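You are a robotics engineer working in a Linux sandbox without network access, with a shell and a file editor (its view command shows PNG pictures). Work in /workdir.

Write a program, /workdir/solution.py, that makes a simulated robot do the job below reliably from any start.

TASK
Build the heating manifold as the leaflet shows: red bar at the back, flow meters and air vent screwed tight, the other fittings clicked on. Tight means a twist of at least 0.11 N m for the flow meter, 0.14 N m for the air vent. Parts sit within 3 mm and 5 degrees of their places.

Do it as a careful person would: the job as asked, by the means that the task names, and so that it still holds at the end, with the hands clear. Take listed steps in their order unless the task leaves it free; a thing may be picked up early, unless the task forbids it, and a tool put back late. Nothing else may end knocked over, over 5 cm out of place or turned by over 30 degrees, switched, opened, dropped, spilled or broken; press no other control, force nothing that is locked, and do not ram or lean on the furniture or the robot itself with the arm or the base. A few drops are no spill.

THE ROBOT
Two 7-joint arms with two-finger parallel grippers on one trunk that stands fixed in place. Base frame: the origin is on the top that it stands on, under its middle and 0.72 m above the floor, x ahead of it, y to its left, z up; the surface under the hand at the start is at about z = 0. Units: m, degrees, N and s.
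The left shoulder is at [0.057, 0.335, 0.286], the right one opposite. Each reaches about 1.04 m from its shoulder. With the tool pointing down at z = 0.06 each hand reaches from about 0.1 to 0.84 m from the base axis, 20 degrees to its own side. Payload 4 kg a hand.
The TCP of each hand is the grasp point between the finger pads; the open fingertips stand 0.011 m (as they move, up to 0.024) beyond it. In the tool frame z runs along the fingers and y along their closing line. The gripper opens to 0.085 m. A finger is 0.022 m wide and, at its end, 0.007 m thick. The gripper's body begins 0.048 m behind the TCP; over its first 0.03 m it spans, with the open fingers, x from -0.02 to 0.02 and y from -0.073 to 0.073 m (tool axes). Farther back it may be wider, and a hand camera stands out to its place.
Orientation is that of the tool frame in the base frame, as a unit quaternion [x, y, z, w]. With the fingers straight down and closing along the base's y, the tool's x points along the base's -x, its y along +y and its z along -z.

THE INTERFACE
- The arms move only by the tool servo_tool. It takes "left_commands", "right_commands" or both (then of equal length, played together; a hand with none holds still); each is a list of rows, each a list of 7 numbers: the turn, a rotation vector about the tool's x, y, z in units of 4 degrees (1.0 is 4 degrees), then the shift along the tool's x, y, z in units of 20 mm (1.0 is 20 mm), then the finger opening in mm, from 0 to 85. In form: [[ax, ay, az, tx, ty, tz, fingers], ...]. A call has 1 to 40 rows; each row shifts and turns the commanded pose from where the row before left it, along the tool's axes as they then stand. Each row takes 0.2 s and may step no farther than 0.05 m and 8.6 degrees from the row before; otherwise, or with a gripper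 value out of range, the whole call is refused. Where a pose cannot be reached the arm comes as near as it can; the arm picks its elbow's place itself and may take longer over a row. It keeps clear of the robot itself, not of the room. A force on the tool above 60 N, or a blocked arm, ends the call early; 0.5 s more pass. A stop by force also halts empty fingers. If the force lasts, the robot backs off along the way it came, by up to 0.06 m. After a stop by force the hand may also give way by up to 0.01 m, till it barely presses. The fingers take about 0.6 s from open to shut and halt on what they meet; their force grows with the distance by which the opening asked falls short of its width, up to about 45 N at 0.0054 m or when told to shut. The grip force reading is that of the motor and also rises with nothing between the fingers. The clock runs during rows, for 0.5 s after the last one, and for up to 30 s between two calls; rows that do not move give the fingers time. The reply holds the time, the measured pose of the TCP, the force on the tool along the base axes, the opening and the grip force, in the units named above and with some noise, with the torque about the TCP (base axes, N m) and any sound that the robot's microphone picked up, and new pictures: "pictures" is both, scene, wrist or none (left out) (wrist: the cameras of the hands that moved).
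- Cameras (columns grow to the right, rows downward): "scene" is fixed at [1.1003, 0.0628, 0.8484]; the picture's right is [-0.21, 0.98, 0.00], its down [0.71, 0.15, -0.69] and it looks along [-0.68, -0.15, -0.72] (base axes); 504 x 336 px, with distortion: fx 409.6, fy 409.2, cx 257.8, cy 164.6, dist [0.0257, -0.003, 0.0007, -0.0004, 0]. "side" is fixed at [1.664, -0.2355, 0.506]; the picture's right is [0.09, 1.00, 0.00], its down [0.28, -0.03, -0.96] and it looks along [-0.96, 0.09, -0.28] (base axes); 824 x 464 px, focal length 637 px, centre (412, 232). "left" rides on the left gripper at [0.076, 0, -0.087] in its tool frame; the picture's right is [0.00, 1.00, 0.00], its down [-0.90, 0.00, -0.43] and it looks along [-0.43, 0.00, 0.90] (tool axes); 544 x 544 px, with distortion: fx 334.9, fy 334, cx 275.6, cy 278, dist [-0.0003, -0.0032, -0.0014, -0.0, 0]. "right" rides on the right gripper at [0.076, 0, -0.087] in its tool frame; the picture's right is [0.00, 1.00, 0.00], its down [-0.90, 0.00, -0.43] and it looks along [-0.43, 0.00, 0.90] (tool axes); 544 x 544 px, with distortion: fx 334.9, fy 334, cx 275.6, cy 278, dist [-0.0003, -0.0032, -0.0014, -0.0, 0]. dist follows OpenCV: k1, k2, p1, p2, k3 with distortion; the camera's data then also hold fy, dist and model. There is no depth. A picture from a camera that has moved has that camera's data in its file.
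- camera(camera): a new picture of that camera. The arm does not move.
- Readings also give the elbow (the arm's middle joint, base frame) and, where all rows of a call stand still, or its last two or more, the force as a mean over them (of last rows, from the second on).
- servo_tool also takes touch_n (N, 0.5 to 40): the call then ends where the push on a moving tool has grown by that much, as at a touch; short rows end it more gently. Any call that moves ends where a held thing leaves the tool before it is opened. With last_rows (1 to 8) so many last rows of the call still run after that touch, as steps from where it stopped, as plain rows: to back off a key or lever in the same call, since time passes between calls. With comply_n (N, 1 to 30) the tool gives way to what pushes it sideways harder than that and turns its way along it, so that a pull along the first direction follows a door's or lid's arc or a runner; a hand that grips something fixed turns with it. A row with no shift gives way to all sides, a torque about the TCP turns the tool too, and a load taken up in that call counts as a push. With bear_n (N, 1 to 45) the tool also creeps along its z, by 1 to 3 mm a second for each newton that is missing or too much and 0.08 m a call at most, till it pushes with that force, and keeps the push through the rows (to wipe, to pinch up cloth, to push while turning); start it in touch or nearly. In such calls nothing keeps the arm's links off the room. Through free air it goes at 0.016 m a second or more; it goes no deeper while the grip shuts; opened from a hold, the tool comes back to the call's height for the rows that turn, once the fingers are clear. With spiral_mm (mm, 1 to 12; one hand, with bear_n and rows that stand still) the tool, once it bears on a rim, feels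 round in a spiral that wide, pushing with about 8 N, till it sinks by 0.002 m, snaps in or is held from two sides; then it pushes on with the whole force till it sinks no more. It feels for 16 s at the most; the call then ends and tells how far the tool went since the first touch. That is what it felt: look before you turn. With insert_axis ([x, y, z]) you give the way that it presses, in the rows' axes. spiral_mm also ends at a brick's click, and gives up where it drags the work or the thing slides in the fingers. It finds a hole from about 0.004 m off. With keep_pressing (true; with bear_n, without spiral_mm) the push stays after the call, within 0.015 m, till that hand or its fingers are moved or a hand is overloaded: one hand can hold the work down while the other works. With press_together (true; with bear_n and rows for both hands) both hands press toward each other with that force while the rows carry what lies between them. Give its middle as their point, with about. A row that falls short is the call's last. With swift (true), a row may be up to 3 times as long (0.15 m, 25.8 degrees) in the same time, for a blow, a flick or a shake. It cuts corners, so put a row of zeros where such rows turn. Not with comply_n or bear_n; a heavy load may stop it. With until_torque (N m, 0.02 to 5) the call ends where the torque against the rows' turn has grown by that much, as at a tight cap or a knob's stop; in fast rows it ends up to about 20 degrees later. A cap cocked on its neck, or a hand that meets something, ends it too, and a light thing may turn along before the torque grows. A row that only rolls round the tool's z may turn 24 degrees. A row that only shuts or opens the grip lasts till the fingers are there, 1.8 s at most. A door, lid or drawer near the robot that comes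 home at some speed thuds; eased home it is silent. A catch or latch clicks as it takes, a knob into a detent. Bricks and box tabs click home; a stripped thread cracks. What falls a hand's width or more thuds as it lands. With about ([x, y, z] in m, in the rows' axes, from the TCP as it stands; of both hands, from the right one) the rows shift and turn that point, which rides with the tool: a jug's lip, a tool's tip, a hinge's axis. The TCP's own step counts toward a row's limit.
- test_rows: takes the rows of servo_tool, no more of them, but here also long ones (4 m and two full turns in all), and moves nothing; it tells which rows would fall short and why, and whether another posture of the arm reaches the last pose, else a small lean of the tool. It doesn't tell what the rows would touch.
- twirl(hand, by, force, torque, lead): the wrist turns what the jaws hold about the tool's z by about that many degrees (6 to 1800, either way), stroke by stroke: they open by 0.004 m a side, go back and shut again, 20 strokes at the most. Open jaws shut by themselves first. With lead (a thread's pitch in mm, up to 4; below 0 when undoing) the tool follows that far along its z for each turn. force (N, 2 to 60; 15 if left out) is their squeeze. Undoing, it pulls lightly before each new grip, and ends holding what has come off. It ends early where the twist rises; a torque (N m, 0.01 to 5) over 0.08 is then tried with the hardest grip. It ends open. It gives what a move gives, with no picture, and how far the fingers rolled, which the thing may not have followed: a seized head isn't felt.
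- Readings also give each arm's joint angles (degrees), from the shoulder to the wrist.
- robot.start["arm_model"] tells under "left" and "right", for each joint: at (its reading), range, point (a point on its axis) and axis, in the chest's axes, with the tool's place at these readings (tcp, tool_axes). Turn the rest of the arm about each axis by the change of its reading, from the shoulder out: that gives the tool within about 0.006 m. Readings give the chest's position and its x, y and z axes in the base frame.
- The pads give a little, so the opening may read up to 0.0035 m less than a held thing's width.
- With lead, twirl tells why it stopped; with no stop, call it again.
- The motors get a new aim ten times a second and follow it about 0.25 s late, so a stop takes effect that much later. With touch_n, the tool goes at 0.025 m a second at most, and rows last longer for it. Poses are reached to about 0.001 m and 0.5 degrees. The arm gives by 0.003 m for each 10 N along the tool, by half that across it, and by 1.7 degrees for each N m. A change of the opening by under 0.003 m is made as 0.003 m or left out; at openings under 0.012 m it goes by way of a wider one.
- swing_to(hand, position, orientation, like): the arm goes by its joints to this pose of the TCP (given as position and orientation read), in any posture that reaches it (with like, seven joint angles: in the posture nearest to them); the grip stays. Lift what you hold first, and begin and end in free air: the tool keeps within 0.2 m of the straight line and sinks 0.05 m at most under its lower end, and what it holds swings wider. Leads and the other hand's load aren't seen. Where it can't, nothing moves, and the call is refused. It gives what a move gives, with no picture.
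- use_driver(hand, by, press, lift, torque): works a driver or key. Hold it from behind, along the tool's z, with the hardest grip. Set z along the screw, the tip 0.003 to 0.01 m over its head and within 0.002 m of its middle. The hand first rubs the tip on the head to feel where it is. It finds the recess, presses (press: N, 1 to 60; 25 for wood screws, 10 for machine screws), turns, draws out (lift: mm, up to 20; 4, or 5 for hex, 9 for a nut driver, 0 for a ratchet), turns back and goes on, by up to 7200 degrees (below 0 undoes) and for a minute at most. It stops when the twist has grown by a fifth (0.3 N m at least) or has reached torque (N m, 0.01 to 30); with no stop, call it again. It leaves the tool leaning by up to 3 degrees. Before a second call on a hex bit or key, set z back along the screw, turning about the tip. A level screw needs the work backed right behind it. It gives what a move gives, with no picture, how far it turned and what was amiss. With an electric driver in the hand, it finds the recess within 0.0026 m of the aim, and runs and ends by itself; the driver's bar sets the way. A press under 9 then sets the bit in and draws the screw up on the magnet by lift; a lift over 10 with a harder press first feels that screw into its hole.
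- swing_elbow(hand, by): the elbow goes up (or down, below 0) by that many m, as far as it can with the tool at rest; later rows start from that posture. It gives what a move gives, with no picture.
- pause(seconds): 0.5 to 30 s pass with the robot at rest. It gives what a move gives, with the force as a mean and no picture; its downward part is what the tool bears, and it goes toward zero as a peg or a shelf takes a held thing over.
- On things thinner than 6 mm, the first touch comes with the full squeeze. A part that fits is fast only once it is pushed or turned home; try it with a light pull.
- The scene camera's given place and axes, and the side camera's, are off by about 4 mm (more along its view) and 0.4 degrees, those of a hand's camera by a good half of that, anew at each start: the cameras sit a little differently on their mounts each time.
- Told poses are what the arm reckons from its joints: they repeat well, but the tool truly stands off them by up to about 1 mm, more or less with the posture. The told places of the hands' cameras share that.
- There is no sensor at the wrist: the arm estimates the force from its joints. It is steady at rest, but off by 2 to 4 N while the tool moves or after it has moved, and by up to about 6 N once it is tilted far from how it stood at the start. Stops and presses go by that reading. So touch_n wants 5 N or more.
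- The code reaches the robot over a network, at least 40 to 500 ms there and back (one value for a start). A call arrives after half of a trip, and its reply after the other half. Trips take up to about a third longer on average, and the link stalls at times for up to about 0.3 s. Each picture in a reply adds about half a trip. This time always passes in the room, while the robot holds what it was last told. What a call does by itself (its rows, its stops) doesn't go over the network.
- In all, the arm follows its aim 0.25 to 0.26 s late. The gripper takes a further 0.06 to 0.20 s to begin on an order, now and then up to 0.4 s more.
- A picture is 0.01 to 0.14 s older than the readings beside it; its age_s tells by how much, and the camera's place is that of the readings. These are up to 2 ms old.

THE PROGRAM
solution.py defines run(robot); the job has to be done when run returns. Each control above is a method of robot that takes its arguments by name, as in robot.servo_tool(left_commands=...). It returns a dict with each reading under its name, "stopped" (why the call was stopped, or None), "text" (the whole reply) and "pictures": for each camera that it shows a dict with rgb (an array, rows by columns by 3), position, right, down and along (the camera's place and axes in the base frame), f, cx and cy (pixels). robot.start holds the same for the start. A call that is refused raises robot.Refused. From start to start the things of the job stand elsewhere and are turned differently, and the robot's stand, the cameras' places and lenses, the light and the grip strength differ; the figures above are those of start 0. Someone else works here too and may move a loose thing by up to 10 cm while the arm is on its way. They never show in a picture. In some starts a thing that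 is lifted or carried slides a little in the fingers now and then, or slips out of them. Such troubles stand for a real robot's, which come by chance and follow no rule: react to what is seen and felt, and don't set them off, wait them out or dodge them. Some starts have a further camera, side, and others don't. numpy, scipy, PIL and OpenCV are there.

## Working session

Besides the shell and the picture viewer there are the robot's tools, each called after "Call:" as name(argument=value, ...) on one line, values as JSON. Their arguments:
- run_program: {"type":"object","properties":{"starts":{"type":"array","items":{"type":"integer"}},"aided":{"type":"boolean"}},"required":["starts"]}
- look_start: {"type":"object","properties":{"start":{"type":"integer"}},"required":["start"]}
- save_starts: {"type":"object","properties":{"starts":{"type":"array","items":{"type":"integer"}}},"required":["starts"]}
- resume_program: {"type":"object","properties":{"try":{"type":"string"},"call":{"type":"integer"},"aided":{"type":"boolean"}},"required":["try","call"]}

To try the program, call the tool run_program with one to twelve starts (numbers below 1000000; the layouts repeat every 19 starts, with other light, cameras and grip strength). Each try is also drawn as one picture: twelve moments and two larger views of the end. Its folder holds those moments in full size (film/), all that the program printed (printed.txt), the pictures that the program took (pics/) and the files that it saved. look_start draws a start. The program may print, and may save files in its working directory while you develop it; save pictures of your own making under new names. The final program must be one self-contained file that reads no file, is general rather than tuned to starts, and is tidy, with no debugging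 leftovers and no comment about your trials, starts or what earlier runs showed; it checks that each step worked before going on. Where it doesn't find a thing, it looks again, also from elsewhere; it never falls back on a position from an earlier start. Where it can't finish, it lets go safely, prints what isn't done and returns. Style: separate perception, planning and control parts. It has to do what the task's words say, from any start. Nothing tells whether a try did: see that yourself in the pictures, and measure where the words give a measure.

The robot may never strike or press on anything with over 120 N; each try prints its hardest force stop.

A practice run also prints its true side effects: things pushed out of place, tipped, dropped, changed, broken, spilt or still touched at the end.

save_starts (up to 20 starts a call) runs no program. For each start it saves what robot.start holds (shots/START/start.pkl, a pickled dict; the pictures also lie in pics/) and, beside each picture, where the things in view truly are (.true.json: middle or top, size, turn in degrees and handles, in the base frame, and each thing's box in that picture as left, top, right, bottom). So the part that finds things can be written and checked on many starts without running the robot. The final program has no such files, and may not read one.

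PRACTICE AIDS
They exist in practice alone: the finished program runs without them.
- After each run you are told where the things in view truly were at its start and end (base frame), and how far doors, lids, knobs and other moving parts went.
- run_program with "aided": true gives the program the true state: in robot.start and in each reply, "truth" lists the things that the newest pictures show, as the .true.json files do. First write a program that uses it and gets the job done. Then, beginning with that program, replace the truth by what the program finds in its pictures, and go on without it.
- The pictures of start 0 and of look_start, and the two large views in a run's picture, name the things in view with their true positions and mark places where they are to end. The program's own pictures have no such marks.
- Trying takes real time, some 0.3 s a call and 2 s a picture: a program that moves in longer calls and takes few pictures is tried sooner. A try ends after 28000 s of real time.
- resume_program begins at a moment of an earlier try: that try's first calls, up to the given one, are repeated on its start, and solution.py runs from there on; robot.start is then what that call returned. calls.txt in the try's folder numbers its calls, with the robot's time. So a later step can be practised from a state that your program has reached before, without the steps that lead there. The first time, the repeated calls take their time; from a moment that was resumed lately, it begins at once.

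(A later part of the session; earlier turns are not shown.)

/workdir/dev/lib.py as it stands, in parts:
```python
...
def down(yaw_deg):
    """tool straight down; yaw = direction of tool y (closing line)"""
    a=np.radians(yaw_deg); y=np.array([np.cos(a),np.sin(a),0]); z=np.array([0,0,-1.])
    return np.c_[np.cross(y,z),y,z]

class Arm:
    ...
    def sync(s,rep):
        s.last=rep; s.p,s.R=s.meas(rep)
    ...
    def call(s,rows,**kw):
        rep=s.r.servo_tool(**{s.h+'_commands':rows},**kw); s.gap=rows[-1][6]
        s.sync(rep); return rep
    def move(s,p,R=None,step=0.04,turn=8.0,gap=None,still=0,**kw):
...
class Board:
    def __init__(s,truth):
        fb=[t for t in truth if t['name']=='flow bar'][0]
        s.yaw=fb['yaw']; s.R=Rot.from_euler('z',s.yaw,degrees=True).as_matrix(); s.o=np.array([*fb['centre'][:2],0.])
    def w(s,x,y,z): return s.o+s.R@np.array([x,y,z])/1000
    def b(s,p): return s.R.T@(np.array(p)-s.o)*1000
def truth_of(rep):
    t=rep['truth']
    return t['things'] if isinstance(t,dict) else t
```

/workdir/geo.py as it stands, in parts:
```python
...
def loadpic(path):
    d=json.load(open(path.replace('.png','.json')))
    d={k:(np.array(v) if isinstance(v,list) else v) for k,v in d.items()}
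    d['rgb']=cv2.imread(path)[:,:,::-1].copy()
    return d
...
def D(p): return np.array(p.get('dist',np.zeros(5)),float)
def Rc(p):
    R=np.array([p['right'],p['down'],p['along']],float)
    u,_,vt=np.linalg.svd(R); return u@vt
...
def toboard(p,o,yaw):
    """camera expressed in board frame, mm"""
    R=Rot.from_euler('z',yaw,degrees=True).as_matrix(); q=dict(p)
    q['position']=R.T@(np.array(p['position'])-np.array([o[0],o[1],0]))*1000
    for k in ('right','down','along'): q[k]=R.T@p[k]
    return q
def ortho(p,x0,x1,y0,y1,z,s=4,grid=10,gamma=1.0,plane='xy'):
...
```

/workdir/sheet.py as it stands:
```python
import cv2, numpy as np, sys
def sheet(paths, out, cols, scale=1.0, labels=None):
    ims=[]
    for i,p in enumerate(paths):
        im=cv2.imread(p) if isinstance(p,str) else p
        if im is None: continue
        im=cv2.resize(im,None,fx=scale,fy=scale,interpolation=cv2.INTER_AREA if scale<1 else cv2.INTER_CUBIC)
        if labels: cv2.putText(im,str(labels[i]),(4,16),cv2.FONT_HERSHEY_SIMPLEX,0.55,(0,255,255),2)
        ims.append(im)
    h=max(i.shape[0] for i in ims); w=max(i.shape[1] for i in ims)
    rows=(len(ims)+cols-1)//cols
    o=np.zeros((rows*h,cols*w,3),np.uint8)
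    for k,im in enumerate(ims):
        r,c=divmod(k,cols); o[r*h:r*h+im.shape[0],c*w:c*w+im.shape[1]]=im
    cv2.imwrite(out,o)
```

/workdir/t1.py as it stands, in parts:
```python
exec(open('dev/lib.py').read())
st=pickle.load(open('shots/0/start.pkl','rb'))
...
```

View /workdir/v/a.png

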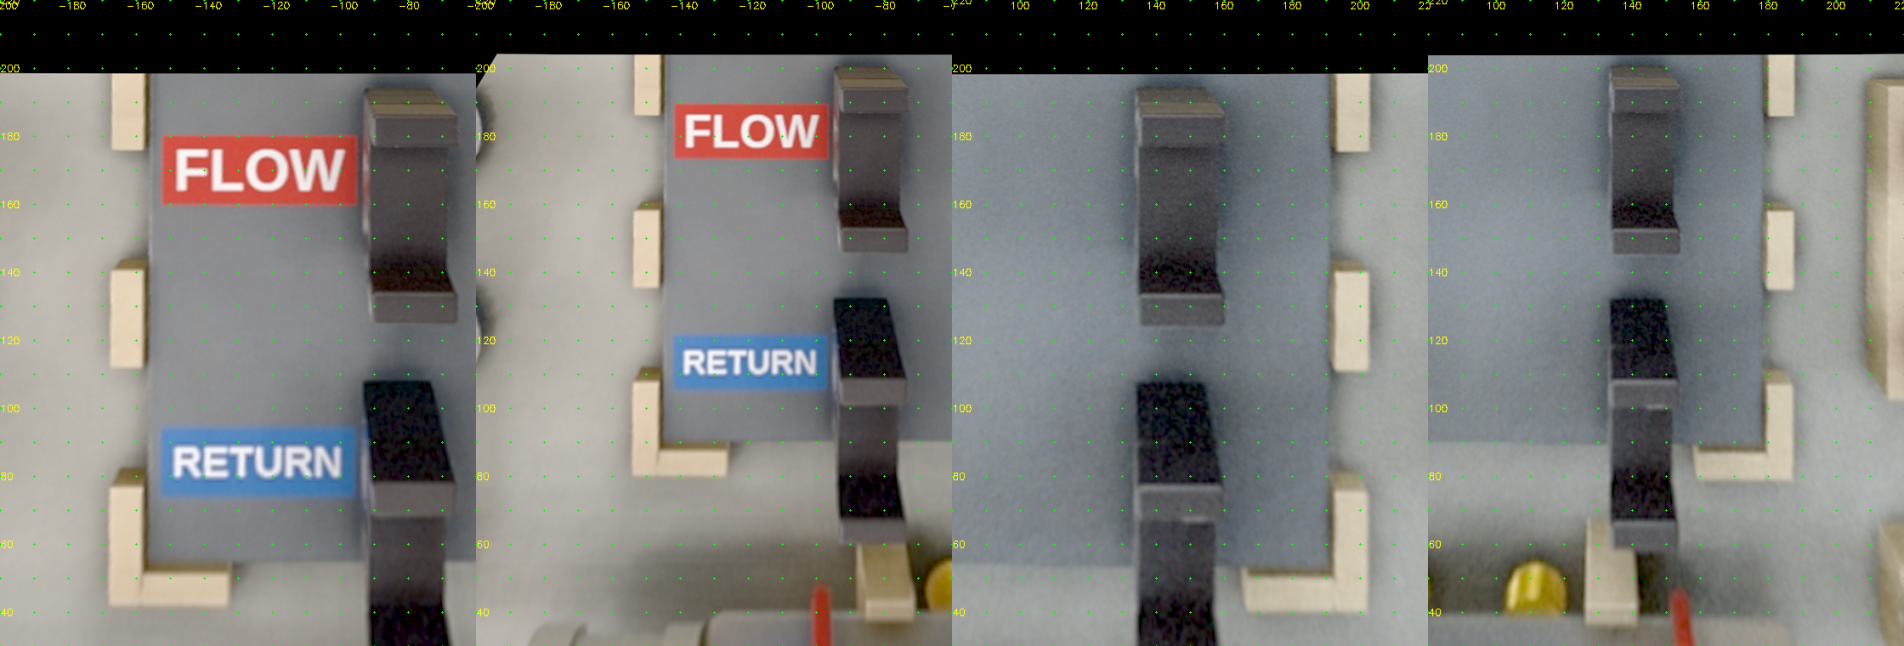

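```bash
cd /workdir; python3 - <<'E'
s=open('dev/lib.py').read()
s=s.replace("s.o=np.array([*fb['centre'][:2],0.])","s.o=np.array([*fb['centre'][:2],0.])+s.R@np.array([0.0297,0.128,0])")
open('dev/lib.py','w').write(s)
E
cat > dev/e3.py <<'E'
def run(robot):
    B=Board(truth_of(robot.start))
    L=Arm(robot,'left'); R=Arm(robot,'right')
    def view(a,x,y,z,yaw):
        a.move(B.w(x,y,z),down(B.yaw+yaw),still=2)
        rep=robot.camera(camera=a.h)
        a.sync(rep)
        print((x,y,z,yaw),np.round(a.err[0]*1000,1),np.round(B.b(a.p),1),np.round(a.err[1],1),a.last[a.h+'_joint angles'][6])
    L.move(B.w(450,-30,300))
    for x,y,z,yaw in [(-60,-120,250,0),(-60,-120,250,90),(-60,-120,250,170),(-60,-120,160,170),(-60,-120,160,90),(-60,-120,160,0),(-60,-120,160,-80),
                      (-160,-180,150,0),(-160,-160,150,90),(-130,-20,150,90),(-130,-20,150,0),(-130,0,150,-80),(-320,-20,150,0),(-300,0,150,90),(-340,-170,130,0),(-340,-150,130,90),(-340,-150,130,-80),(80,-180,160,0),(100,-160,160,90),(120,0,150,90)]:
        view(R,x,y,z,yaw)
    p0=R.p.copy()
    for k in range(8):
        R.call([[0,0,0,0.01,0,0,85]]); print('step .2 x',np.round(R.R.T@(R.p-p0)*1000,2),R.last['right_contact_force'])
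    for k in range(3):
        R.call([[0,0,0,0,0,0,85]]); print('zero',np.round(R.R.T@(R.p-p0)*1000,2),R.last['right_contact_force'])
    for k in range(6):
        R.call([[0,0,0,-0.025,0.025,0,85]]); print('step .5 -x y',np.round(R.R.T@(R.p-p0)*1000,2),R.last['right_contact_force'])
    R.move(B.w(0,-100,250)); R.move(B.w(-400,-130,300),down(90))
    for x,y,z,yaw in [(280,-50,160,0),(280,-50,160,-90),(280,0,160,90),(260,-140,130,0),(260,-130,130,90),(100,-180,160,0),(100,-160,160,90),(120,0,150,90),(120,-20,150,0),(120,0,150,-90),
                      (20,-120,160,-90),(20,-120,160,0),(20,-120,160,90),(20,-120,250,90),(20,-120,250,0),(20,-120,250,-90),(-130,-20,150,0),(-160,-180,150,0)]:
        view(L,x,y,z,yaw)
E
cat dev/lib.py dev/e3.py > solution.py
```

```text
(no output)
```

Call:
run_program(starts=[4], aided=true)

```text
start 4: the program crashed; ended at 5 s after 3 calls; force stops 0; side effects: none; picture: runs/006_start4/film.png
truly, at the start (base frame, m): flow bar middle [0.573, 0.14, 0.056], turned 90.0 degrees; return bar middle [0.645, 0.14, 0.056], turned 90.0 degrees; bar clamp middle [0.56, -0.1, 0.031], turned 90.0 degrees; bar clamp middle [0.56, -0.148, 0.031], turned 90.0 degrees; bar clamp middle [0.56, -0.196, 0.031], turned 90.0 degrees; bar clamp middle [0.56, -0.244, 0.031], turned 90.0 degrees; flow meter middle [0.405, 0.39, 0.052], turned 90.0 degrees; valve actuator middle [0.403, -0.095, 0.044], turned 90.0 degrees; flow meter middle [0.405, 0.452, 0.052], turned 90.0 degrees; valve actuator middle [0.403, -0.17, 0.044], turned 90.0 degrees; flow meter middle [0.405, 0.514, 0.052], turned 90.0 degrees; valve actuator middle [0.478, -0.095, 0.044], turned 90.0 degrees; flow meter middle [0.473, 0.39, 0.052],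 turned 90.0 degrees; valve actuator middle [0.478, -0.17, 0.044], turned 90.0 degrees; dial thermometer middle [0.57, 0.395, 0.033], turned 90.0 degrees; red valve handle middle [0.64, -0.115, 0.028], turned 90.0 degrees
truly, at the end (base frame, m): flow bar middle [0.573, 0.14, 0.056], turned 90.0 degrees; return bar middle [0.645, 0.14, 0.056], turned 90.0 degrees; bar clamp middle [0.56, -0.1, 0.031], turned 90.0 degrees; bar clamp middle [0.56, -0.148, 0.031], turned 90.0 degrees; bar clamp middle [0.56, -0.196, 0.031], turned 90.0 degrees; bar clamp middle [0.56, -0.244, 0.031], turned 90.0 degrees; flow meter middle [0.405, 0.39, 0.052], turned 90.0 degrees; valve actuator middle [0.403, -0.095, 0.044], turned 90.0 degrees; flow meter middle [0.405, 0.452, 0.052], turned 90.0 degrees; valve actuator middle [0.403, -0.17, 0.044], turned 90.0 degrees; flow meter middle [0.405, 0.514, 0.052], turned 90.0 degrees; valve actuator middle [0.478, -0.095, 0.044], turned 90.0 degrees; flow meter middle [0.473, 0.39, 0.052], turned 90.0 degrees; valve actuator middle [0.478, -0.17, 0.044], turned 90.0 degrees; dial thermometer middle [0.57, 0.395, 0.033], turned 90.0 degrees; red valve handle middle [0.64, -0.115, 0.028], turned 90.0 degrees
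Traceback (most recent call last):
  File "solution.py", line 100, in run
    view(R,x,y,z,yaw)
    ~~~~^^^^^^^^^^^^^
  File "solution.py", line 95, in view
    a.sync(rep)
    ~~~~~~^^^^^
  File "solution.py", line 17, in sync
    s.last=rep; s.p,s.R=s.meas(rep)
                        ~~~~~~^^^^^
  File "solution.py", line 15, in meas
    return np.array(rep[s.h+'_position']),Rot.from_quat(rep[s.h+'_orientation']).as_matrix()
                    ~~~^^^^^^^^^^^^^^^^^
KeyError: 'right_position'
```

```bash
cd /workdir; python3 - <<'E'
s=open('dev/e3.py').read()
s=s.replace("""        a.move(B.w(x,y,z),down(B.yaw+yaw),still=2)
        rep=robot.camera(camera=a.h)
        a.sync(rep)
""","""        a.move(B.w(x,y,z),down(B.yaw+yaw),still=3,pictures='wrist')
""")
s=s.replace("    L.move(B.w(450,-30,300))","    print(robot.camera(camera='left').keys())\n    L.move(B.w(450,-30,300))")
open('dev/e3.py','w').write(s)
E
cat dev/lib.py dev/e3.py > solution.py
```

```text
(no output)
```

Call:
run_program(starts=[4], aided=true)

```text
start 4: the program ran to its end; ended at 133 s after 59 calls; force stops 0; side effects: none; picture: runs/007_start4/film.png
truly, at the start (base frame, m): flow bar middle [0.573, 0.14, 0.056], turned 90.0 degrees; return bar middle [0.645, 0.14, 0.056], turned 90.0 degrees; bar clamp middle [0.56, -0.1, 0.031], turned 90.0 degrees; bar clamp middle [0.56, -0.148, 0.031], turned 90.0 degrees; bar clamp middle [0.56, -0.196, 0.031], turned 90.0 degrees; bar clamp middle [0.56, -0.244, 0.031], turned 90.0 degrees; flow meter middle [0.405, 0.39, 0.052], turned 90.0 degrees; valve actuator middle [0.403, -0.095, 0.044], turned 90.0 degrees; flow meter middle [0.405, 0.452, 0.052], turned 90.0 degrees; valve actuator middle [0.403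, -0.17, 0.044], turned 90.0 degrees; flow meter middle [0.405, 0.514, 0.052], turned 90.0 degrees; valve actuator middle [0.478, -0.095, 0.044], turned 90.0 degrees; flow meter middle [0.473, 0.39, 0.052], turned 90.0 degrees; valve actuator middle [0.478, -0.17, 0.044], turned 90.0 degrees; dial thermometer middle [0.57, 0.395, 0.033], turned 90.0 degrees; red valve handle middle [0.64, -0.115, 0.028], turned 90.0 degrees
truly, at the end (base frame, m): flow bar middle [0.573, 0.14, 0.056], turned 90.0 degrees; return bar middle [0.645, 0.14, 0.056], turned 90.0 degrees; bar clamp middle [0.56, -0.1, 0.031], turned 90.0 degrees; bar clamp middle [0.56, -0.148, 0.031], turned 90.0 degrees; bar clamp middle [0.56, -0.196, 0.031], turned 90.0 degrees; bar clamp middle [0.56, -0.244, 0.031], turned 90.0 degrees; flow meter middle [0.405, 0.39, 0.052], turned 90.0 degrees; valve actuator middle [0.403, -0.095, 0.044], turned 90.0 degrees; flow meter middle [0.405, 0.452, 0.052], turned 90.0 degrees; valve actuator middle [0.403, -0.17, 0.044], turned 90.0 degrees; flow meter middle [0.405, 0.514, 0.052], turned 90.0 degrees; valve actuator middle [0.478, -0.095, 0.044], turned 90.0 degrees; flow meter middle [0.473, 0.39, 0.052], turned 90.0 degrees; valve actuator middle [0.478, -0.17, 0.044], turned 90.0 degrees; dial thermometer middle [0.57, 0.395, 0.033], turned 90.0 degrees; red valve handle middle [0.64, -0.115, 0.028], turned 90.0 degrees
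[  0.2  -0.5 -23.7] 114.7
(100, -160, 160, 90) [   7.9 -141.6   -8.8] [ -41.6 -167.9  151.2] [   0.8   -0.2 -109.6] 119.2
(120, 0, 150, 90) [ 62.1 -59.3   0.4] [ 60.7 -62.1 150.4] [  0.6  -0.1 -40.8] 174.9
step .2 x [ 0.02 -0.28 -0.  ] [0.0, 1.3, -0.6]
step .2 x [ 0.02 -0.28 -0.  ] [-0.1, 1.4, -0.6]
step .2 x [ 1.01 -0.21 -0.01] [1.4, -0.8, -0.2]
step .2 x [ 0.94 -0.29 -0.01] [0.1, -0.5, 0.0]
step .2 x [ 0.94 -0.29  0.09] [0.2, -0.5, 0.1]
step .2 x [ 0.94 -0.29 -0.01] [0.1, -0.5, 0.0]
step .2 x [ 0.94 -0.29  0.09] [0.1, -0.5, 0.0]
step .2 x [ 1.83  0.13 -0.02] [0.3, -0.5, -0.2]
zero [1.91 0.07 0.18] [0.3, -0.4, -0.2]
zero [1.91 0.06 0.18] [0.3, -0.5, -0.2]
zero [1.98 0.14 0.18] [0.2, -0.4, -0.2]
step .5 -x y [1.91 0.06 0.08] [0.3, -0.4, -0.3]
step .5 -x y [0.74 0.69 0.69] [0.1, 0.3, 0.9]
step .5 -x y [0.41 2.16 0.3 ] [1.1, 0.8, -0.1]
step .5 -x y [0.38 1.66 0.4 ] [1.4, 0.6, 0.2]
step .5 -x y [-0.43  2.1  -0.29] [0.4, -0.8, 0.5]
step .5 -x y [-0.68  3.49  0.21] [-0.7, 0.3, 0.7]
(280, -50, 160, 0) [-0.4  0.4  0.2] [280.4 -49.6 160.2] [ 0.   0.  -0.2] -134.7
(280, -50, 160, -90) [-0.1  0.8 -0.3] [280.8 -49.9 159.7] [0.2 0.3 0.5] -59.5
(280, 0, 160, 90) [-0.8  1.2 -0.6] [281.2   0.8 159.4] [-0.  -0.5 -3.6] -175.0
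(260, -140, 130, 0) [-0.2  0.1 -0.5] [ 260.1 -139.8  129.5] [-0.1  0.1  0.2] -120.6
(260, -130, 130, 90) [ 2.9 -0.1 -0.9] [ 259.9 -132.9  129.1] [  0.    0.  -31.3] -175.2
(100, -180, 160, 0) [ 0.4 -0.2  0.7] [  99.8 -180.4  160.7] [-0.3  0.1  0.2] -143.4
(100, -160, 160, 90) [12.4 -0.  -0.2] [ 100.  -172.4  159.8] [  0.2  -0.  -54.1] -175.7
(120, 0, 150, 90) [170.5 -19.6  10.2] [ 100.4 -170.5  160.2] [  0.2  -0.  -54.1] -175.3
(120, -20, 150, 0) [-0.8 -1.1 -1.2] [118.9 -19.2 148.8] [-0.  -0.2  0.2] -120.5
(120, 0, 150, -90) [0.6 0.2 1.2] [120.2  -0.6 151.2] [-0.2  0.4 -0.2] -36.6
(20, -120, 160, -90) [ 0.   0.  -0.4] [  20.  -120.   159.6] [ 0.2  0.  -0.2] -60.0
(20, -120, 160, 0) [ 0.3  0.2 -0.3] [  20.2 -120.3  159.7] [ 0.1 -0.3  0.1] -146.1
(20, -120, 160, 90) [-0.1  0.3 -0.4] [  20.3 -119.9  159.6] [ -0.   -0.2 -57.2] -175.2
(20, -120, 250, 90) [ -0.5   0.7 -89.4] [  20.7 -119.5  160.6] [ -0.1  -0.3 -56.8] -175.5
(20, -120, 250, 0) [-0.4  0.2  0.3] [  20.2 -119.6  250.3] [ 0.   0.2 -0.1] -149.9
(20, -120, 250, -90) [ 0.1  0.2 -0.4] [  20.2 -120.1  249.6] [-0.2 -0.1 -0.2] -69.4
(-130, -20, 150, 0) [ 0.2  0.5 -0.5] [-129.5  -20.2  149.5] [ 0.5 -0.1  0.3] -164.3
(-160, -180, 150, 0) [-28.1   4.1  -0.5] [-155.9 -151.9  149.5] [-0.1  0.  -0.5] -175.1
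```

```bash
cd /workdir; d=$(ls -d runs/* | tail -1); echo $d; cat $d/printed.txt
```

```text
runs/007_start4
dict_keys(['stopped', 'text', 'taken', 'truth', 'pictures'])
(-60, -120, 250, 0) [-0.2  0.5 -0.5] [ -59.5 -119.8  249.5] [-0.1  0.  -0.1] 139.1
(-60, -120, 250, 90) [-0.4 -0.5 -0.8] [ -60.5 -119.6  249.2] [  0.    0.2 -40.6] 175.3
(-60, -120, 250, 170) [-1.5 -1.1 -0.7] [ -61.1 -118.5  249.3] [   0.1    0.1 -119.1] 175.3
(-60, -120, 160, 170) [-2.4 -1.4 88.1] [ -61.4 -117.6  248.1] [   0.8    0.2 -117.6] 175.1
(-60, -120, 160, 90) [-2.4 -2.3 83.8] [ -62.3 -117.6  243.8] [  0.6  -0.2 -36.4] 175.6
(-60, -120, 160, 0) [-0.1  0.7  0.3] [ -59.3 -119.9  160.3] [ 0.1 -0.   0.1] 116.0
(-60, -120, 160, -80) [ 0.  -0.3  0.2] [ -60.3 -120.   160.2] [-0.1 -0.1 -0. ] 35.7
(-160, -180, 150, 0) [-0.5 -0.3  0. ] [-160.3 -179.5  150. ] [ 0.1 -0.1 -0.1] 122.0
(-160, -160, 150, 90) [ 7.6 -0.4 -0.7] [-160.4 -167.6  149.3] [  0.1  -0.1 -33.8] 175.3
(-130, -20, 150, 90) [107.3 -23.8  -0.4] [-153.8 -127.3  149.6] [ -0.1   0.1 -25. ] 175.4
(-130, -20, 150, 0) [-0.4  0.7 -0.3] [-129.3  -19.6  149.7] [0.  0.1 0.1] 92.7
(-130, 0, 150, -80) [ 0.  -0.5 -0.7] [-130.5   -0.   149.3] [ 0.1 -0.1 -0. ] 12.5
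(-320, -20, 150, 0) [-0.3 -0.4  0.7] [-320.4  -19.7  150.7] [0.1 0.3 0.1] 96.1
(-300, 0, 150, 90) [ 0.5  0.1 -1. ] [-299.9   -0.5  149. ] [-0.2 -0.4 -0.3] 175.2
(-340, -170, 130, 0) [-0.2  0.7 -0.2] [-339.3 -169.8  129.8] [0.1 0.1 0. ] 122.0
(-340, -150, 130, 90) [ 7.   1.  -0.6] [-339.  -157.   129.4] [  0.1   0.1 -32.3] 175.3
(-340, -150, 130, -80) [ 0.  -0.8  0. ] [-340.8 -150.   130. ] [-0.2  0.1 -0. ] 39.4
(80, -180, 160, 0) [ -11.2 -125.7   -9.4] [ -45.7 -168.8  150.6] [  0.2  -0.5 -23.7] 114.7
(100, -160, 160, 90) [   7.9 -141.6   -8.8] [ -41.6 -167.9  151.2] [   0.8   -0.2 -109.6] 119.2
(120, 0, 150, 90) [ 62.1 -59.3   0.4] [ 60.7 -62.1 150.4] [  0.6  -0.1 -40.8] 174.9
step .2 x [ 0.02 -0.28 -0.  ] [0.0, 1.3, -0.6]
step .2 x [ 0.02 -0.28 -0.  ] [-0.1, 1.4, -0.6]
step .2 x [ 1.01 -0.21 -0.01] [1.4, -0.8, -0.2]
step .2 x [ 0.94 -0.29 -0.01] [0.1, -0.5, 0.0]
step .2 x [ 0.94 -0.29  0.09] [0.2, -0.5, 0.1]
step .2 x [ 0.94 -0.29 -0.01] [0.1, -0.5, 0.0]
step .2 x [ 0.94 -0.29  0.09] [0.1, -0.5, 0.0]
step .2 x [ 1.83  0.13 -0.02] [0.3, -0.5, -0.2]
zero [1.91 0.07 0.18] [0.3, -0.4, -0.2]
zero [1.91 0.06 0.18] [0.3, -0.5, -0.2]
zero [1.98 0.14 0.18] [0.2, -0.4, -0.2]
step .5 -x y [1.91 0.06 0.08] [0.3, -0.4, -0.3]
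step .5 -x y [0.74 0.69 0.69] [0.1, 0.3, 0.9]
step .5 -x y [0.41 2.16 0.3 ] [1.1, 0.8, -0.1]
step .5 -x y [0.38 1.66 0.4 ] [1.4, 0.6, 0.2]
step .5 -x y [-0.43  2.1  -0.29] [0.4, -0.8, 0.5]
step .5 -x y [-0.68  3.49  0.21] [-0.7, 0.3, 0.7]
(280, -50, 160, 0) [-0.4  0.4  0.2] [280.4 -49.6 160.2] [ 0.   0.  -0.2] -134.7
(280, -50, 160, -90) [-0.1  0.8 -0.3] [280.8 -49.9 159.7] [0.2 0.3 0.5] -59.5
(280, 0, 160, 90) [-0.8  1.2 -0.6] [281.2   0.8 159.4] [-0.  -0.5 -3.6] -175.0
(260, -140, 130, 0) [-0.2  0.1 -0.5] [ 260.1 -139.8  129.5] [-0.1  0.1  0.2] -120.6
(260, -130, 130, 90) [ 2.9 -0.1 -0.9] [ 259.9 -132.9  129.1] [  0.    0.  -31.3] -175.2
(100, -180, 160, 0) [ 0.4 -0.2  0.7] [  99.8 -180.4  160.7] [-0.3  0.1  0.2] -143.4
(100, -160, 160, 90) [12.4 -0.  -0.2] [ 100.  -172.4  159.8] [  0.2  -0.  -54.1] -175.7
(120, 0, 150, 90) [170.5 -19.6  10.2] [ 100.4 -170.5  160.2] [  0.2  -0.  -54.1] -175.3
(120, -20, 150, 0) [-0.8 -1.1 -1.2] [118.9 -19.2 148.8] [-0.  -0.2  0.2] -120.5
(120, 0, 150, -90) [0.6 0.2 1.2] [120.2  -0.6 151.2] [-0.2  0.4 -0.2] -36.6
(20, -120, 160, -90) [ 0.   0.  -0.4] [  20.  -120.   159.6] [ 0.2  0.  -0.2] -60.0
(20, -120, 160, 0) [ 0.3  0.2 -0.3] [  20.2 -120.3  159.7] [ 0.1 -0.3  0.1] -146.1
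(20, -120, 160, 90) [-0.1  0.3 -0.4] [  20.3 -119.9  159.6] [ -0.   -0.2 -57.2] -175.2
(20, -120, 250, 90) [ -0.5   0.7 -89.4] [  20.7 -119.5  160.6] [ -0.1  -0.3 -56.8] -175.5
(20, -120, 250, 0) [-0.4  0.2  0.3] [  20.2 -119.6  250.3] [ 0.   0.2 -0.1] -149.9
(20, -120, 250, -90) [ 0.1  0.2 -0.4] [  20.2 -120.1  249.6] [-0.2 -0.1 -0.2] -69.4
(-130, -20, 150, 0) [ 0.2  0.5 -0.5] [-129.5  -20.2  149.5] [ 0.5 -0.1  0.3] -164.3
(-160, -180, 150, 0) [-28.1   4.1  -0.5] [-155.9 -151.9  149.5] [-0.1  0.  -0.5] -175.1
```

```bash
cd /workdir; cat > ba.py <<'E'
from geo import *
from scipy import ndimage, optimize, sparse
import glob, sys
np.set_printoptions(precision=2,suppress=True,linewidth=170)
def chans(rgb):
    f=rgb.astype(np.float32); r,g,b=f[...,0],f[...,1],f[...,2]; s=r+g+b+40
    return dict(lum=f.mean(2)/255,red=(r-g)/255,blue=(b-r)/255,brass=((r+g)/2-b)/255)
def circle(c,r,n=32):
    a=np.arange(n)*2*np.pi/n; u=np.c_[np.cos(a),np.sin(a),0*a]
    return np.array(c)+r*u,u
def rect(c,w,h,n=8):
    t=(np.arange(n)+.5)/n*1.7-0.85; o=np.ones(n)
    P=np.r_[np.c_[t*w,o*h],np.c_[t*w,-o*h],np.c_[o*w,t*h],np.c_[-o*w,t*h]]
    N=np.r_[np.c_[0*o,o],np.c_[0*o,-o],np.c_[o,0*o],np.c_[-o,0*o]]
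    return np.array(c)+np.c_[P,np.zeros(4*n)],np.c_[N,np.zeros(4*n)]
def shape(kind,v): return circle(v[:3],v[3]) if kind=='c' else rect(v[:3],v[3],v[4])
def fproj(p,X,corr=None):
    Xc=(X-p['position'])@p['R'].T
    if corr is not None: Xc=(Xc-corr[:3])@cv2.Rodrigues(np.radians(corr[3:6]))[0]
    x,y=Xc[:,0]/Xc[:,2],Xc[:,1]/Xc[:,2]; k1,k2,p1,p2,k3=D(p); r2=x*x+y*y; g=1+k1*r2+k2*r2*r2
    s=1 if corr is None or len(corr)<7 else 1+corr[6]/100
    return np.c_[s*p['f']*(x*g+2*p1*x*y+p2*(r2+2*x*x))+p['cx'],s*p['fy']*(y*g+p1*(r2+2*y*y)+2*p2*x*y)+p['cy']]
def edges(p,img,P,N,corr,rng,sign):
    uv=fproj(p,P,corr); T=np.cross([0,0,1.],N); t=fproj(p,P+0.1*T,corr)-uv; n=np.c_[t[:,1],-t[:,0]]; n/=np.linalg.norm(n,axis=1,keepdims=True)
    n*=np.sign(((fproj(p,P+0.1*N,corr)-uv)*n).sum(1))[:,None]
    s=np.arange(-rng-2,rng+2.01,0.25); q=uv[:,None]+s[None,:,None]*n[:,None]
    v=ndimage.map_coordinates(img,[q[...,1],q[...,0]],order=1,mode='nearest')
    g=-sign*ndimage.gaussian_filter1d(v,3,axis=1,order=1)*4
    k=g[:,8:-8].argmax(1)+8; i=np.arange(len(k)); a,b,c=g[i,k-1],g[i,k],g[i,k+1]
    off=s[k]+0.25*0.5*(a-c)/np.minimum(a-2*b+c,-1e-9)
    ok=(b>0.02)&(b>=a)&(b>=c)&(uv.min(1)>4)&(uv.max(1)<539)&((uv[:,1]<325)|((np.abs(uv[:,0]-274)<100)&(uv[:,1]<470)))
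    return uv+off[:,None]*n,n,ok,b
def solve(views,feats,rngs=(8,5,3,2.5),mount=None,fixmount=False):
    names=list(feats); hands=sorted({v['hand'] for v in views})
    mount=mount or {h:np.zeros(7) for h in hands}; dv=[np.zeros(3) for v in views]
    for rng in rngs:
        obs=[]
        for vi,v in enumerate(views):
            for fi,nm in enumerate(names):
                kind,val,ch,sign=feats[nm][:4]
                P,N=shape(kind,val); Xc=(P[0]-v['position'])@v['R'].T
                if Xc[2]<40 or np.abs(Xc[:2]/Xc[2]).max()>0.9: continue
                d=np.array(val[:3])-v['position']
                if -d[2]/np.linalg.norm(d)<0.6: continue
                e,n,ok,b=edges(v,v['ch'][ch],P+dv[vi],N,mount[v['hand']],rng,sign)
                if len(feats[nm])>4: ok&=(N@d)>0 if feats[nm][4]=='far' else (N@d)<0
                if ok.mean()>(0.8 if len(feats[nm])==4 else 0.4): obs.append((vi,fi,e[ok],n[ok],ok))
        sizes=[len(feats[n][1]) for n in names]; fo=np.r_[0,np.cumsum(sizes)]; mo=fo[-1]; vo=mo+7*len(hands)
        x0=np.concatenate([feats[n][1] for n in names]+[mount[h] for h in hands]+dv).astype(float)
        def res(x):
            out=[]
            for vi,fi,e,n,ok in obs:
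                v=views[vi]; h=hands.index(v['hand'])
                P,_=shape(feats[names[fi]][0],x[fo[fi]:fo[fi+1]])
                out.append(((fproj(v,P[ok]+x[vo+3*vi:vo+3*vi+3],x[mo+7*h:mo+7*h+7])-e)*n).sum(1))
            out.append((x[:mo]-x0[:mo])*0.01)
            out.append((x[mo:vo]-x0[mo:vo])*1000 if fixmount else x[mo:vo]*np.tile([.1,.1,.1,1,1,1,3],len(hands)))
            out.append(x[vo:]/0.4)
            return np.concatenate(out)
        m=len(res(x0)); S=sparse.lil_matrix((m,len(x0)),dtype=int); r=0
        for vi,fi,e,n,ok in obs:
            h=hands.index(views[vi]['hand']); k=len(e)
            S[r:r+k,fo[fi]:fo[fi+1]]=1;S[r:r+k,mo+7*h:mo+7*h+7]=1;S[r:r+k,vo+3*vi:vo+3*vi+3]=1;r+=k
        for j in range(len(x0)): S[r+j,j]=1
        from scipy.optimize._numdiff import approx_derivative, group_columns
        gr=(S.tocsr(),group_columns(S.tocsr())); x=x0.copy()
        for it in range(6):
            f=res(x); J=approx_derivative(res,x,method='2-point',abs_step=1e-4,sparsity=gr,f0=f)
            w=np.ones(m); w[:r]=1/(1+(f[:r]/(max(0.4,rng/5*0.8**it)))**2)
            A=(J.T@sparse.diags(w)@J).toarray(); x-=np.linalg.solve(A,J.T@(w*f))
        f=res(x)
        for i,n in enumerate(names): feats[n]=(feats[n][0],x[fo[i]:fo[i+1]].copy(),*feats[n][2:])
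        for i,h in enumerate(hands): mount[h]=x[mo+7*i:mo+7*i+7].copy()
        dv=list(x[vo:].reshape(-1,3)); print('rng',rng,'obs',len(obs),'med',np.median(np.abs(f[:r])))
    rr=0;st={}
    for vi,fi,e,n,ok in obs: st.setdefault(fi,[]).append(np.median(np.abs(f[rr:rr+len(e)]))); rr+=len(e)
    for i,n in enumerate(names): print(f'{n:10s}',feats[n][1],len(st.get(i,[])),np.round(np.median(st.get(i,[0])),2))
    print(mount); print(np.array(dv).std(0))
    return mount,dv
def load(files,o,yaw):
    V=[]
    for f in files:
        p=toboard(loadpic(f),o,yaw); p['R']=Rc(p); p['hand']=f.split('_')[-1][:-4]; p['ch']=chans(p['rgb']); p['name']=f; V.append(p)
    return V
if __name__=='__main__':
    V=load([f for r in ('005','007') for f in sorted(glob.glob(f'runs/{r}_start4/pics/*[hf]t.png')) if '000_' not in f],(0.445,0.1697),90)
    F={}
    for i,x in enumerate((-75,-25,25,75,147)):
        F[f'hole{i}']=('c',[x,-128,84,7.5],'brass',-1)
        F[f'ring{i}']=('c',[x,-128,84,12],'brass',1,'far')
    for y in (-128,-200): F[f'th{y}']=('c',[-151,y,84,4],'brass',-1); F[f'thr{y}']=('c',[-151,y,84,8.5],'brass',1,'far')
    for i,x in enumerate((-75,-25,25,75)): F[f'post{i}']=('c',[x,-200,78,10],'brass',1,'far')
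    F['FLOW']=('r',[-153.5,43,22,28.5,10],'red',1);F['RETURN']=('r',[-153.5,-43,22,28.5,10],'blue',1)
    for i,(x,y) in enumerate(((-265,42),(-340,42),(-265,-33),(-340,-33))): F[f'act{i}']=('c',[x,y,70,10],'blue',1)
    for i,x in enumerate((-270,-318,-366,-414)):
        for s in (-1,1): F[f'dot{i}{s}']=('c',[x,-115+19*s,44,3.3],'lum',1)
    for x in (225,305): F[f'dial{x}']=('c',[x,-125,46,18.5],'lum',1)
    for i,(x,y) in enumerate(((220,40),(282,40),(344,40),(220,-28))): F[f'mtop{i}']=('c',[x,y,84,7],'lum',1,'far')
    F['vcap']=('c',[282,-28,84,4],'lum',-1)
    m,dv=solve(V,F)
    pickle.dump((m,dv,F),open('ba4.pkl','wb'))
E
time python3 ba.py
```

```text
rng 8 obs 415 med 0.30511937036389336
rng 5 obs 486 med 0.15366384343369333
rng 3 obs 487 med 0.1482284285910841
rng 2.5 obs 487 med 0.1461228381638257
hole0      [ -72.37 -127.9    82.22    8.04] 24 0.19
ring0      [ -72.36 -128.05   82.19   12.39] 22 0.15
hole1      [ -22.38 -127.87   82.18    8.05] 21 0.24
ring1      [ -22.38 -127.99   82.48   12.28] 19 0.1
hole2      [  27.68 -127.83   82.2     8.07] 23 0.17
ring2      [  27.66 -127.96   82.16   12.39] 22 0.15
hole3      [  77.75 -127.77   82.27    8.08] 23 0.2
ring3      [  77.71 -127.86   82.42   12.34] 20 0.15
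hole4      [ 147.91 -127.69   82.38    8.1 ] 12 0.12
ring4      [ 147.82 -127.66   82.39   12.43] 10 0.13
th-128     [-147.46 -127.98   82.08    4.52] 22 0.2
thr-128    [-147.47 -127.98   82.16    8.83] 22 0.17
th-200     [-147.45 -200.06   82.13    4.39] 15 0.13
thr-200    [-147.46 -200.04   82.22    8.77] 14 0.09
post0      [ -72.43 -200.     81.42   10.55] 17 0.16
post1      [ -22.38 -199.97   81.23   10.64] 18 0.14
post2      [  27.7  -199.89   81.14   10.75] 20 0.17
post3      [  77.76 -199.95   81.03   10.79] 17 0.2
FLOW       [-148.52   42.16   23.15   28.07   10.05] 5 0.08
RETURN     [-148.49  -41.9    23.14   28.07   10.03] 14 0.07
act0       [-265.81   42.15   67.34   10.05] 3 0.25
act1       [-340.89   42.03   67.35    9.98] 3 0.2
act2       [-265.7   -33.11   66.96   10.15] 6 0.42
act3       [-340.85  -32.99   67.26   10.05] 3 0.19
dot0-1     [-270.57 -134.04   43.2     3.3 ] 14 0.09
dot01      [-270.59  -96.04   43.19    3.3 ] 14 0.1
dot1-1     [-318.64 -134.1    43.12    3.31] 6 0.06
dot11      [-318.68  -96.07   43.15    3.31] 7 0.08
dot2-1     [-366.73 -134.13   43.17    3.31] 6 0.06
dot21      [-366.74  -96.1    43.15    3.31] 7 0.09
dot3-1     [-414.84 -134.18   43.13    3.29] 4 0.08
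dot31      [-414.84  -96.15   43.11    3.28] 5 0.08
dial225    [ 224.31 -124.11   44.2    19.25] 13 0.39
dial305    [ 304.06 -123.99   44.56   19.23] 9 0.36
mtop0      [219.91  40.44  81.56   7.57] 6 0.11
mtop1      [281.91  40.46  81.5    7.64] 5 0.08
mtop2      [343.88  40.43  81.76   7.57] 5 0.09
mtop3      [219.9  -27.56  81.8    7.53] 8 0.13
vcap       [281.79 -27.47  80.11   4.73] 3 0.42
{'left': array([ 0.01, -1.79,  2.97,  0.06,  0.1 , -0.2 ,  0.06]), 'right': array([ 3.12, -0.78,  2.63,  0.06,  0.33, -0.09, -0.01])}
[0.35 0.39 0.23]
real	0m18.354s
user	0m17.840s
sys	0m0.478s
```

```bash
cd /workdir; cat > t3.py <<'E'
from ba import *
from sheet import sheet
m,dv,F=pickle.load(open('ba4.pkl','rb'))
V=load([f for r in ('005','007') for f in sorted(glob.glob(f'runs/{r}_start4/pics/*[hf]t.png')) if '000_' not in f],(0.445,0.1697),90)
def fix(v,c,d):
    q=dict(v); q['position']=v['position']+v['R'].T@c[:3]-d+[0,0,0.9]; R=cv2.Rodrigues(np.radians(c[3:6]))[0].T@v['R']
    q['right'],q['down'],q['along']=R; q['R']=R; return q
V={v['name'][7]+v['name'].split('/')[-1][:3]:fix(v,m[v['hand']],d) for v,d in zip(V,dv)}
if __name__=='__main__':
    for k,v in V.items(): print(k,v['hand'][0],v['position'].round(0),v['along'][:2].round(1),end=' | ')
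    ims=[ortho(V['5015'],-80,80,10,90,-122,5,gamma=0.5,plane='yz'),ortho(V['5027'],-80,80,10,90,123,5,gamma=0.5,plane='yz'),
    ortho(V['5005'],-240,-80,-160,-80,74,5),ortho(V['5020'],20,180,-160,-80,74,5),
    ortho(V['5008'],-240,-80,10,90,-112,5,plane='xz'),ortho(V['5023'],20,180,10,90,-112,5,plane='xz')]
    sheet(ims,'v/a.png',2,1)
E
rm v/a.png; python3 t3.py
```

```text
5002 r [-308.   96.  214.] [ 0.  -0.7] | 5003 r [-338.  -55.  203.] [ 0.  -0.7] | 5005 r [-168. -155.  237.] [ 0.  -0.3] | 5006 r [-158.  -70.  234.] [ 0.  -0.7] | 5008 r [-127.   96.  203.] [ 0.  -0.7] | 5009 r [-52. -99. 231.] [ 0.  -0.4] | 5011 r [-27. -69. 234.] [ 0.  -0.7] | 5012 r [-301. -107.  224.] [ 0.8 -0.3] | 5014 r [-323. -104.  219.] [ 0.8 -0.3] | 5015 r [-274.   58.  196.] [ 0.8 -0.3] | 5018 l [281.  95. 211.] [ 0.  -0.7] | 5019 l [260. -34. 200.] [ 0.  -0.7] | 5020 l [ 111. -162.  237.] [-0.  -0.3] | 5022 l [110. -70. 232.] [ 0.  -0.7] | 5023 l [101.  96. 201.] [ 0.  -0.7] | 5024 l [ 255. -111.  223.] [-0.8 -0.3] | 5026 l [405. -76. 191.] [-0.8 -0.3] | 5027 l [244.  55. 192.] [-0.8 -0.3] | 7001 l [264.  92. 348.] [ 0.  -0.4] | 7003 r [-57. -45. 335.] [ 0.  -0.4] | 7005 r [-116.  -68.  335.] [ 0.3 -0.3] | 7006 r [-118.  -68.  335.] [ 0.3 -0.3] | 7007 r [-120.  -68.  333.] [ 0.4 -0.3] | 7009 r [-122.  -70.  328.] [ 0.4 -0.3] | 7010 r [-57. -44. 245.] [ 0.  -0.4] | 7011 r [  14. -109.  245.] [-0.4 -0.1] | 7013 r [-158. -104.  235.] [ 0.  -0.4] | 7014 r [-222. -123.  234.] [ 0.4 -0.2] | 7016 r [-221.  -93.  235.] [ 0.4 -0.2] | 7017 r [-127.   56.  235.] [ 0.  -0.4] | 7018 r [-57.  11. 235.] [-0.4 -0.1] | 7020 r [-319.   55.  236.] [ 0.  -0.4] | 7021 r [-375.    3.  234.] [ 0.4 -0. ] | 7023 r [-337.  -95.  215.] [ 0.  -0.4] | 7024 r [-402. -115.  215.] [ 0.4 -0.2] | 7026 r [-267. -140.  215.]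 [-0.4 -0.1] | 7027 r [ -14. -100.  235.] [-0.2 -0.4] | 7029 r [-15. -97. 236.] [-0.1 -0.4] | 7030 r [  4.  -9. 234.] [ 0.3 -0.3] | 7054 l [281.  27. 244.] [ 0.  -0.4] | 7056 l [357. -50. 243.] [-0.4 -0. ] | 7057 l [205.   7. 243.] [ 0.4 -0. ] | 7059 l [260. -64. 213.] [ 0.  -0.4] | 7060 l [195. -93. 213.] [ 0.4 -0.2] | 7062 l [ 100. -104.  244.] [-0.  -0.4] | 7063 l [  55. -110.  243.] [ 0.3 -0.3] | 7064 l [  55. -108.  243.] [ 0.3 -0.3] | 7066 l [119.  57. 232.] [ 0.  -0.4] | 7067 l [197.  -2. 234.] [-0.4  0. ] | 7069 l [  96. -121.  243.] [-0.4 -0. ] | 7070 l [ 20. -44. 243.] [ 0.  -0.4] | 7072 l [-21. -55. 243.] [ 0.2 -0.4] | 7073 l [-21. -55. 244.] [ 0.2 -0.4] | 7074 l [ 20. -44. 334.] [ 0.  -0.4] | 7075 l [  96. -121.  333.] [-0.4 -0. ] | 7077 l [-131.   56.  233.] [ 0.  -0.4] | 7078 l [-155.  -76.  233.] [-0.  -0.4] | 
```

View /workdir/v/a.png

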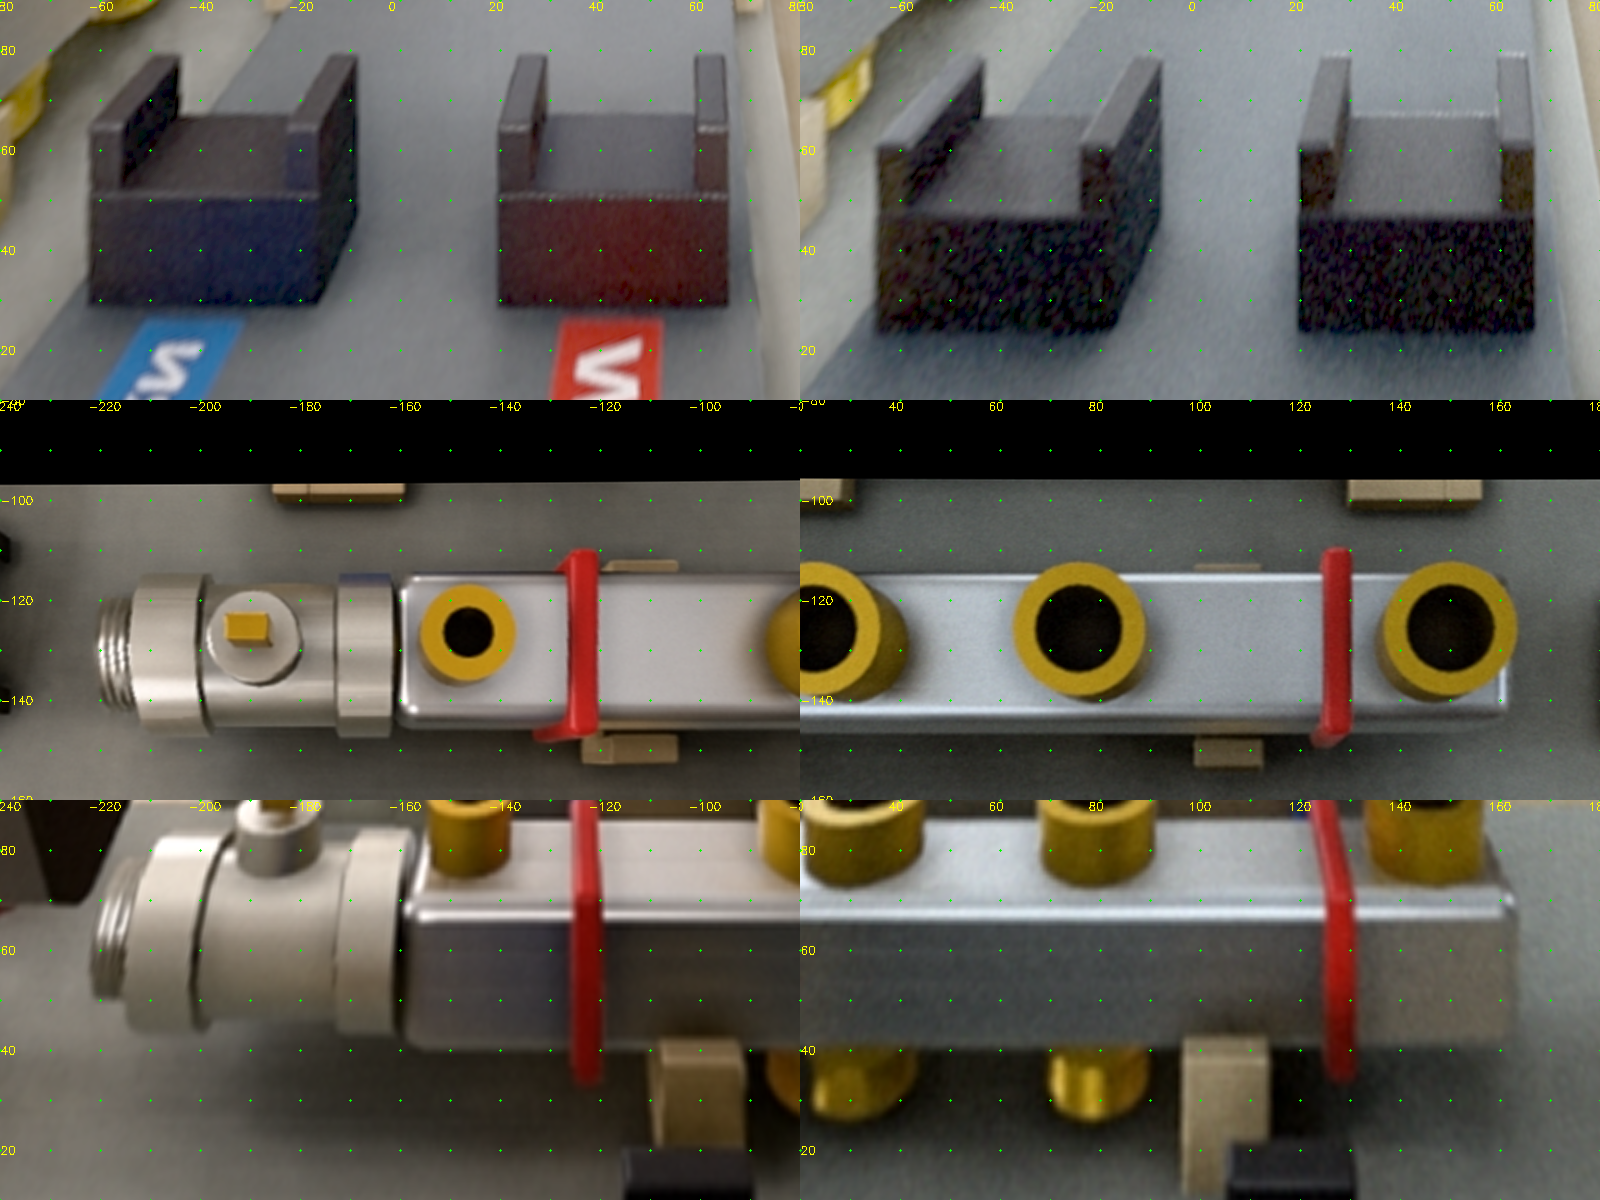

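```bash
cd /workdir; cat > t4.py <<'E'
from t3 import *
ims=[ortho(V['7018'],-130,-90,10,74,60,6,gamma=0.45),ortho(V['7017'],-130,-90,10,74,60,6,gamma=0.45),ortho(V['7066'],90,130,10,74,60,6,gamma=0.45),ortho(V['7067'],90,130,10,74,60,6,gamma=0.45),
ortho(V['7023'],-390,-340,-220,-170,36,6),ortho(V['7026'],-310,-260,-220,-170,36,6),ortho(V['7024'],-310,-260,-220,-170,36,6),ortho(V['7026'],-210,-160,-153,-103,89,6),ortho(V['7014'],-210,-160,-153,-103,89,6),ortho(V['7023'],-345,-295,-145,-85,44,6)]
sheet(ims,'v/a.png',5,1)
a=cv2.imread('v/a.png'); b=ortho(V['7074'],-220,220,-110,110,28,3.4,grid=20); b=cv2.resize(b,(a.shape[1],int(b.shape[0]*a.shape[1]/b.shape[1])))
cv2.imwrite('v/a.png',np.r_[a,b])
E
rm v/a.png; python3 t4.py
```

```text
(no output)
```

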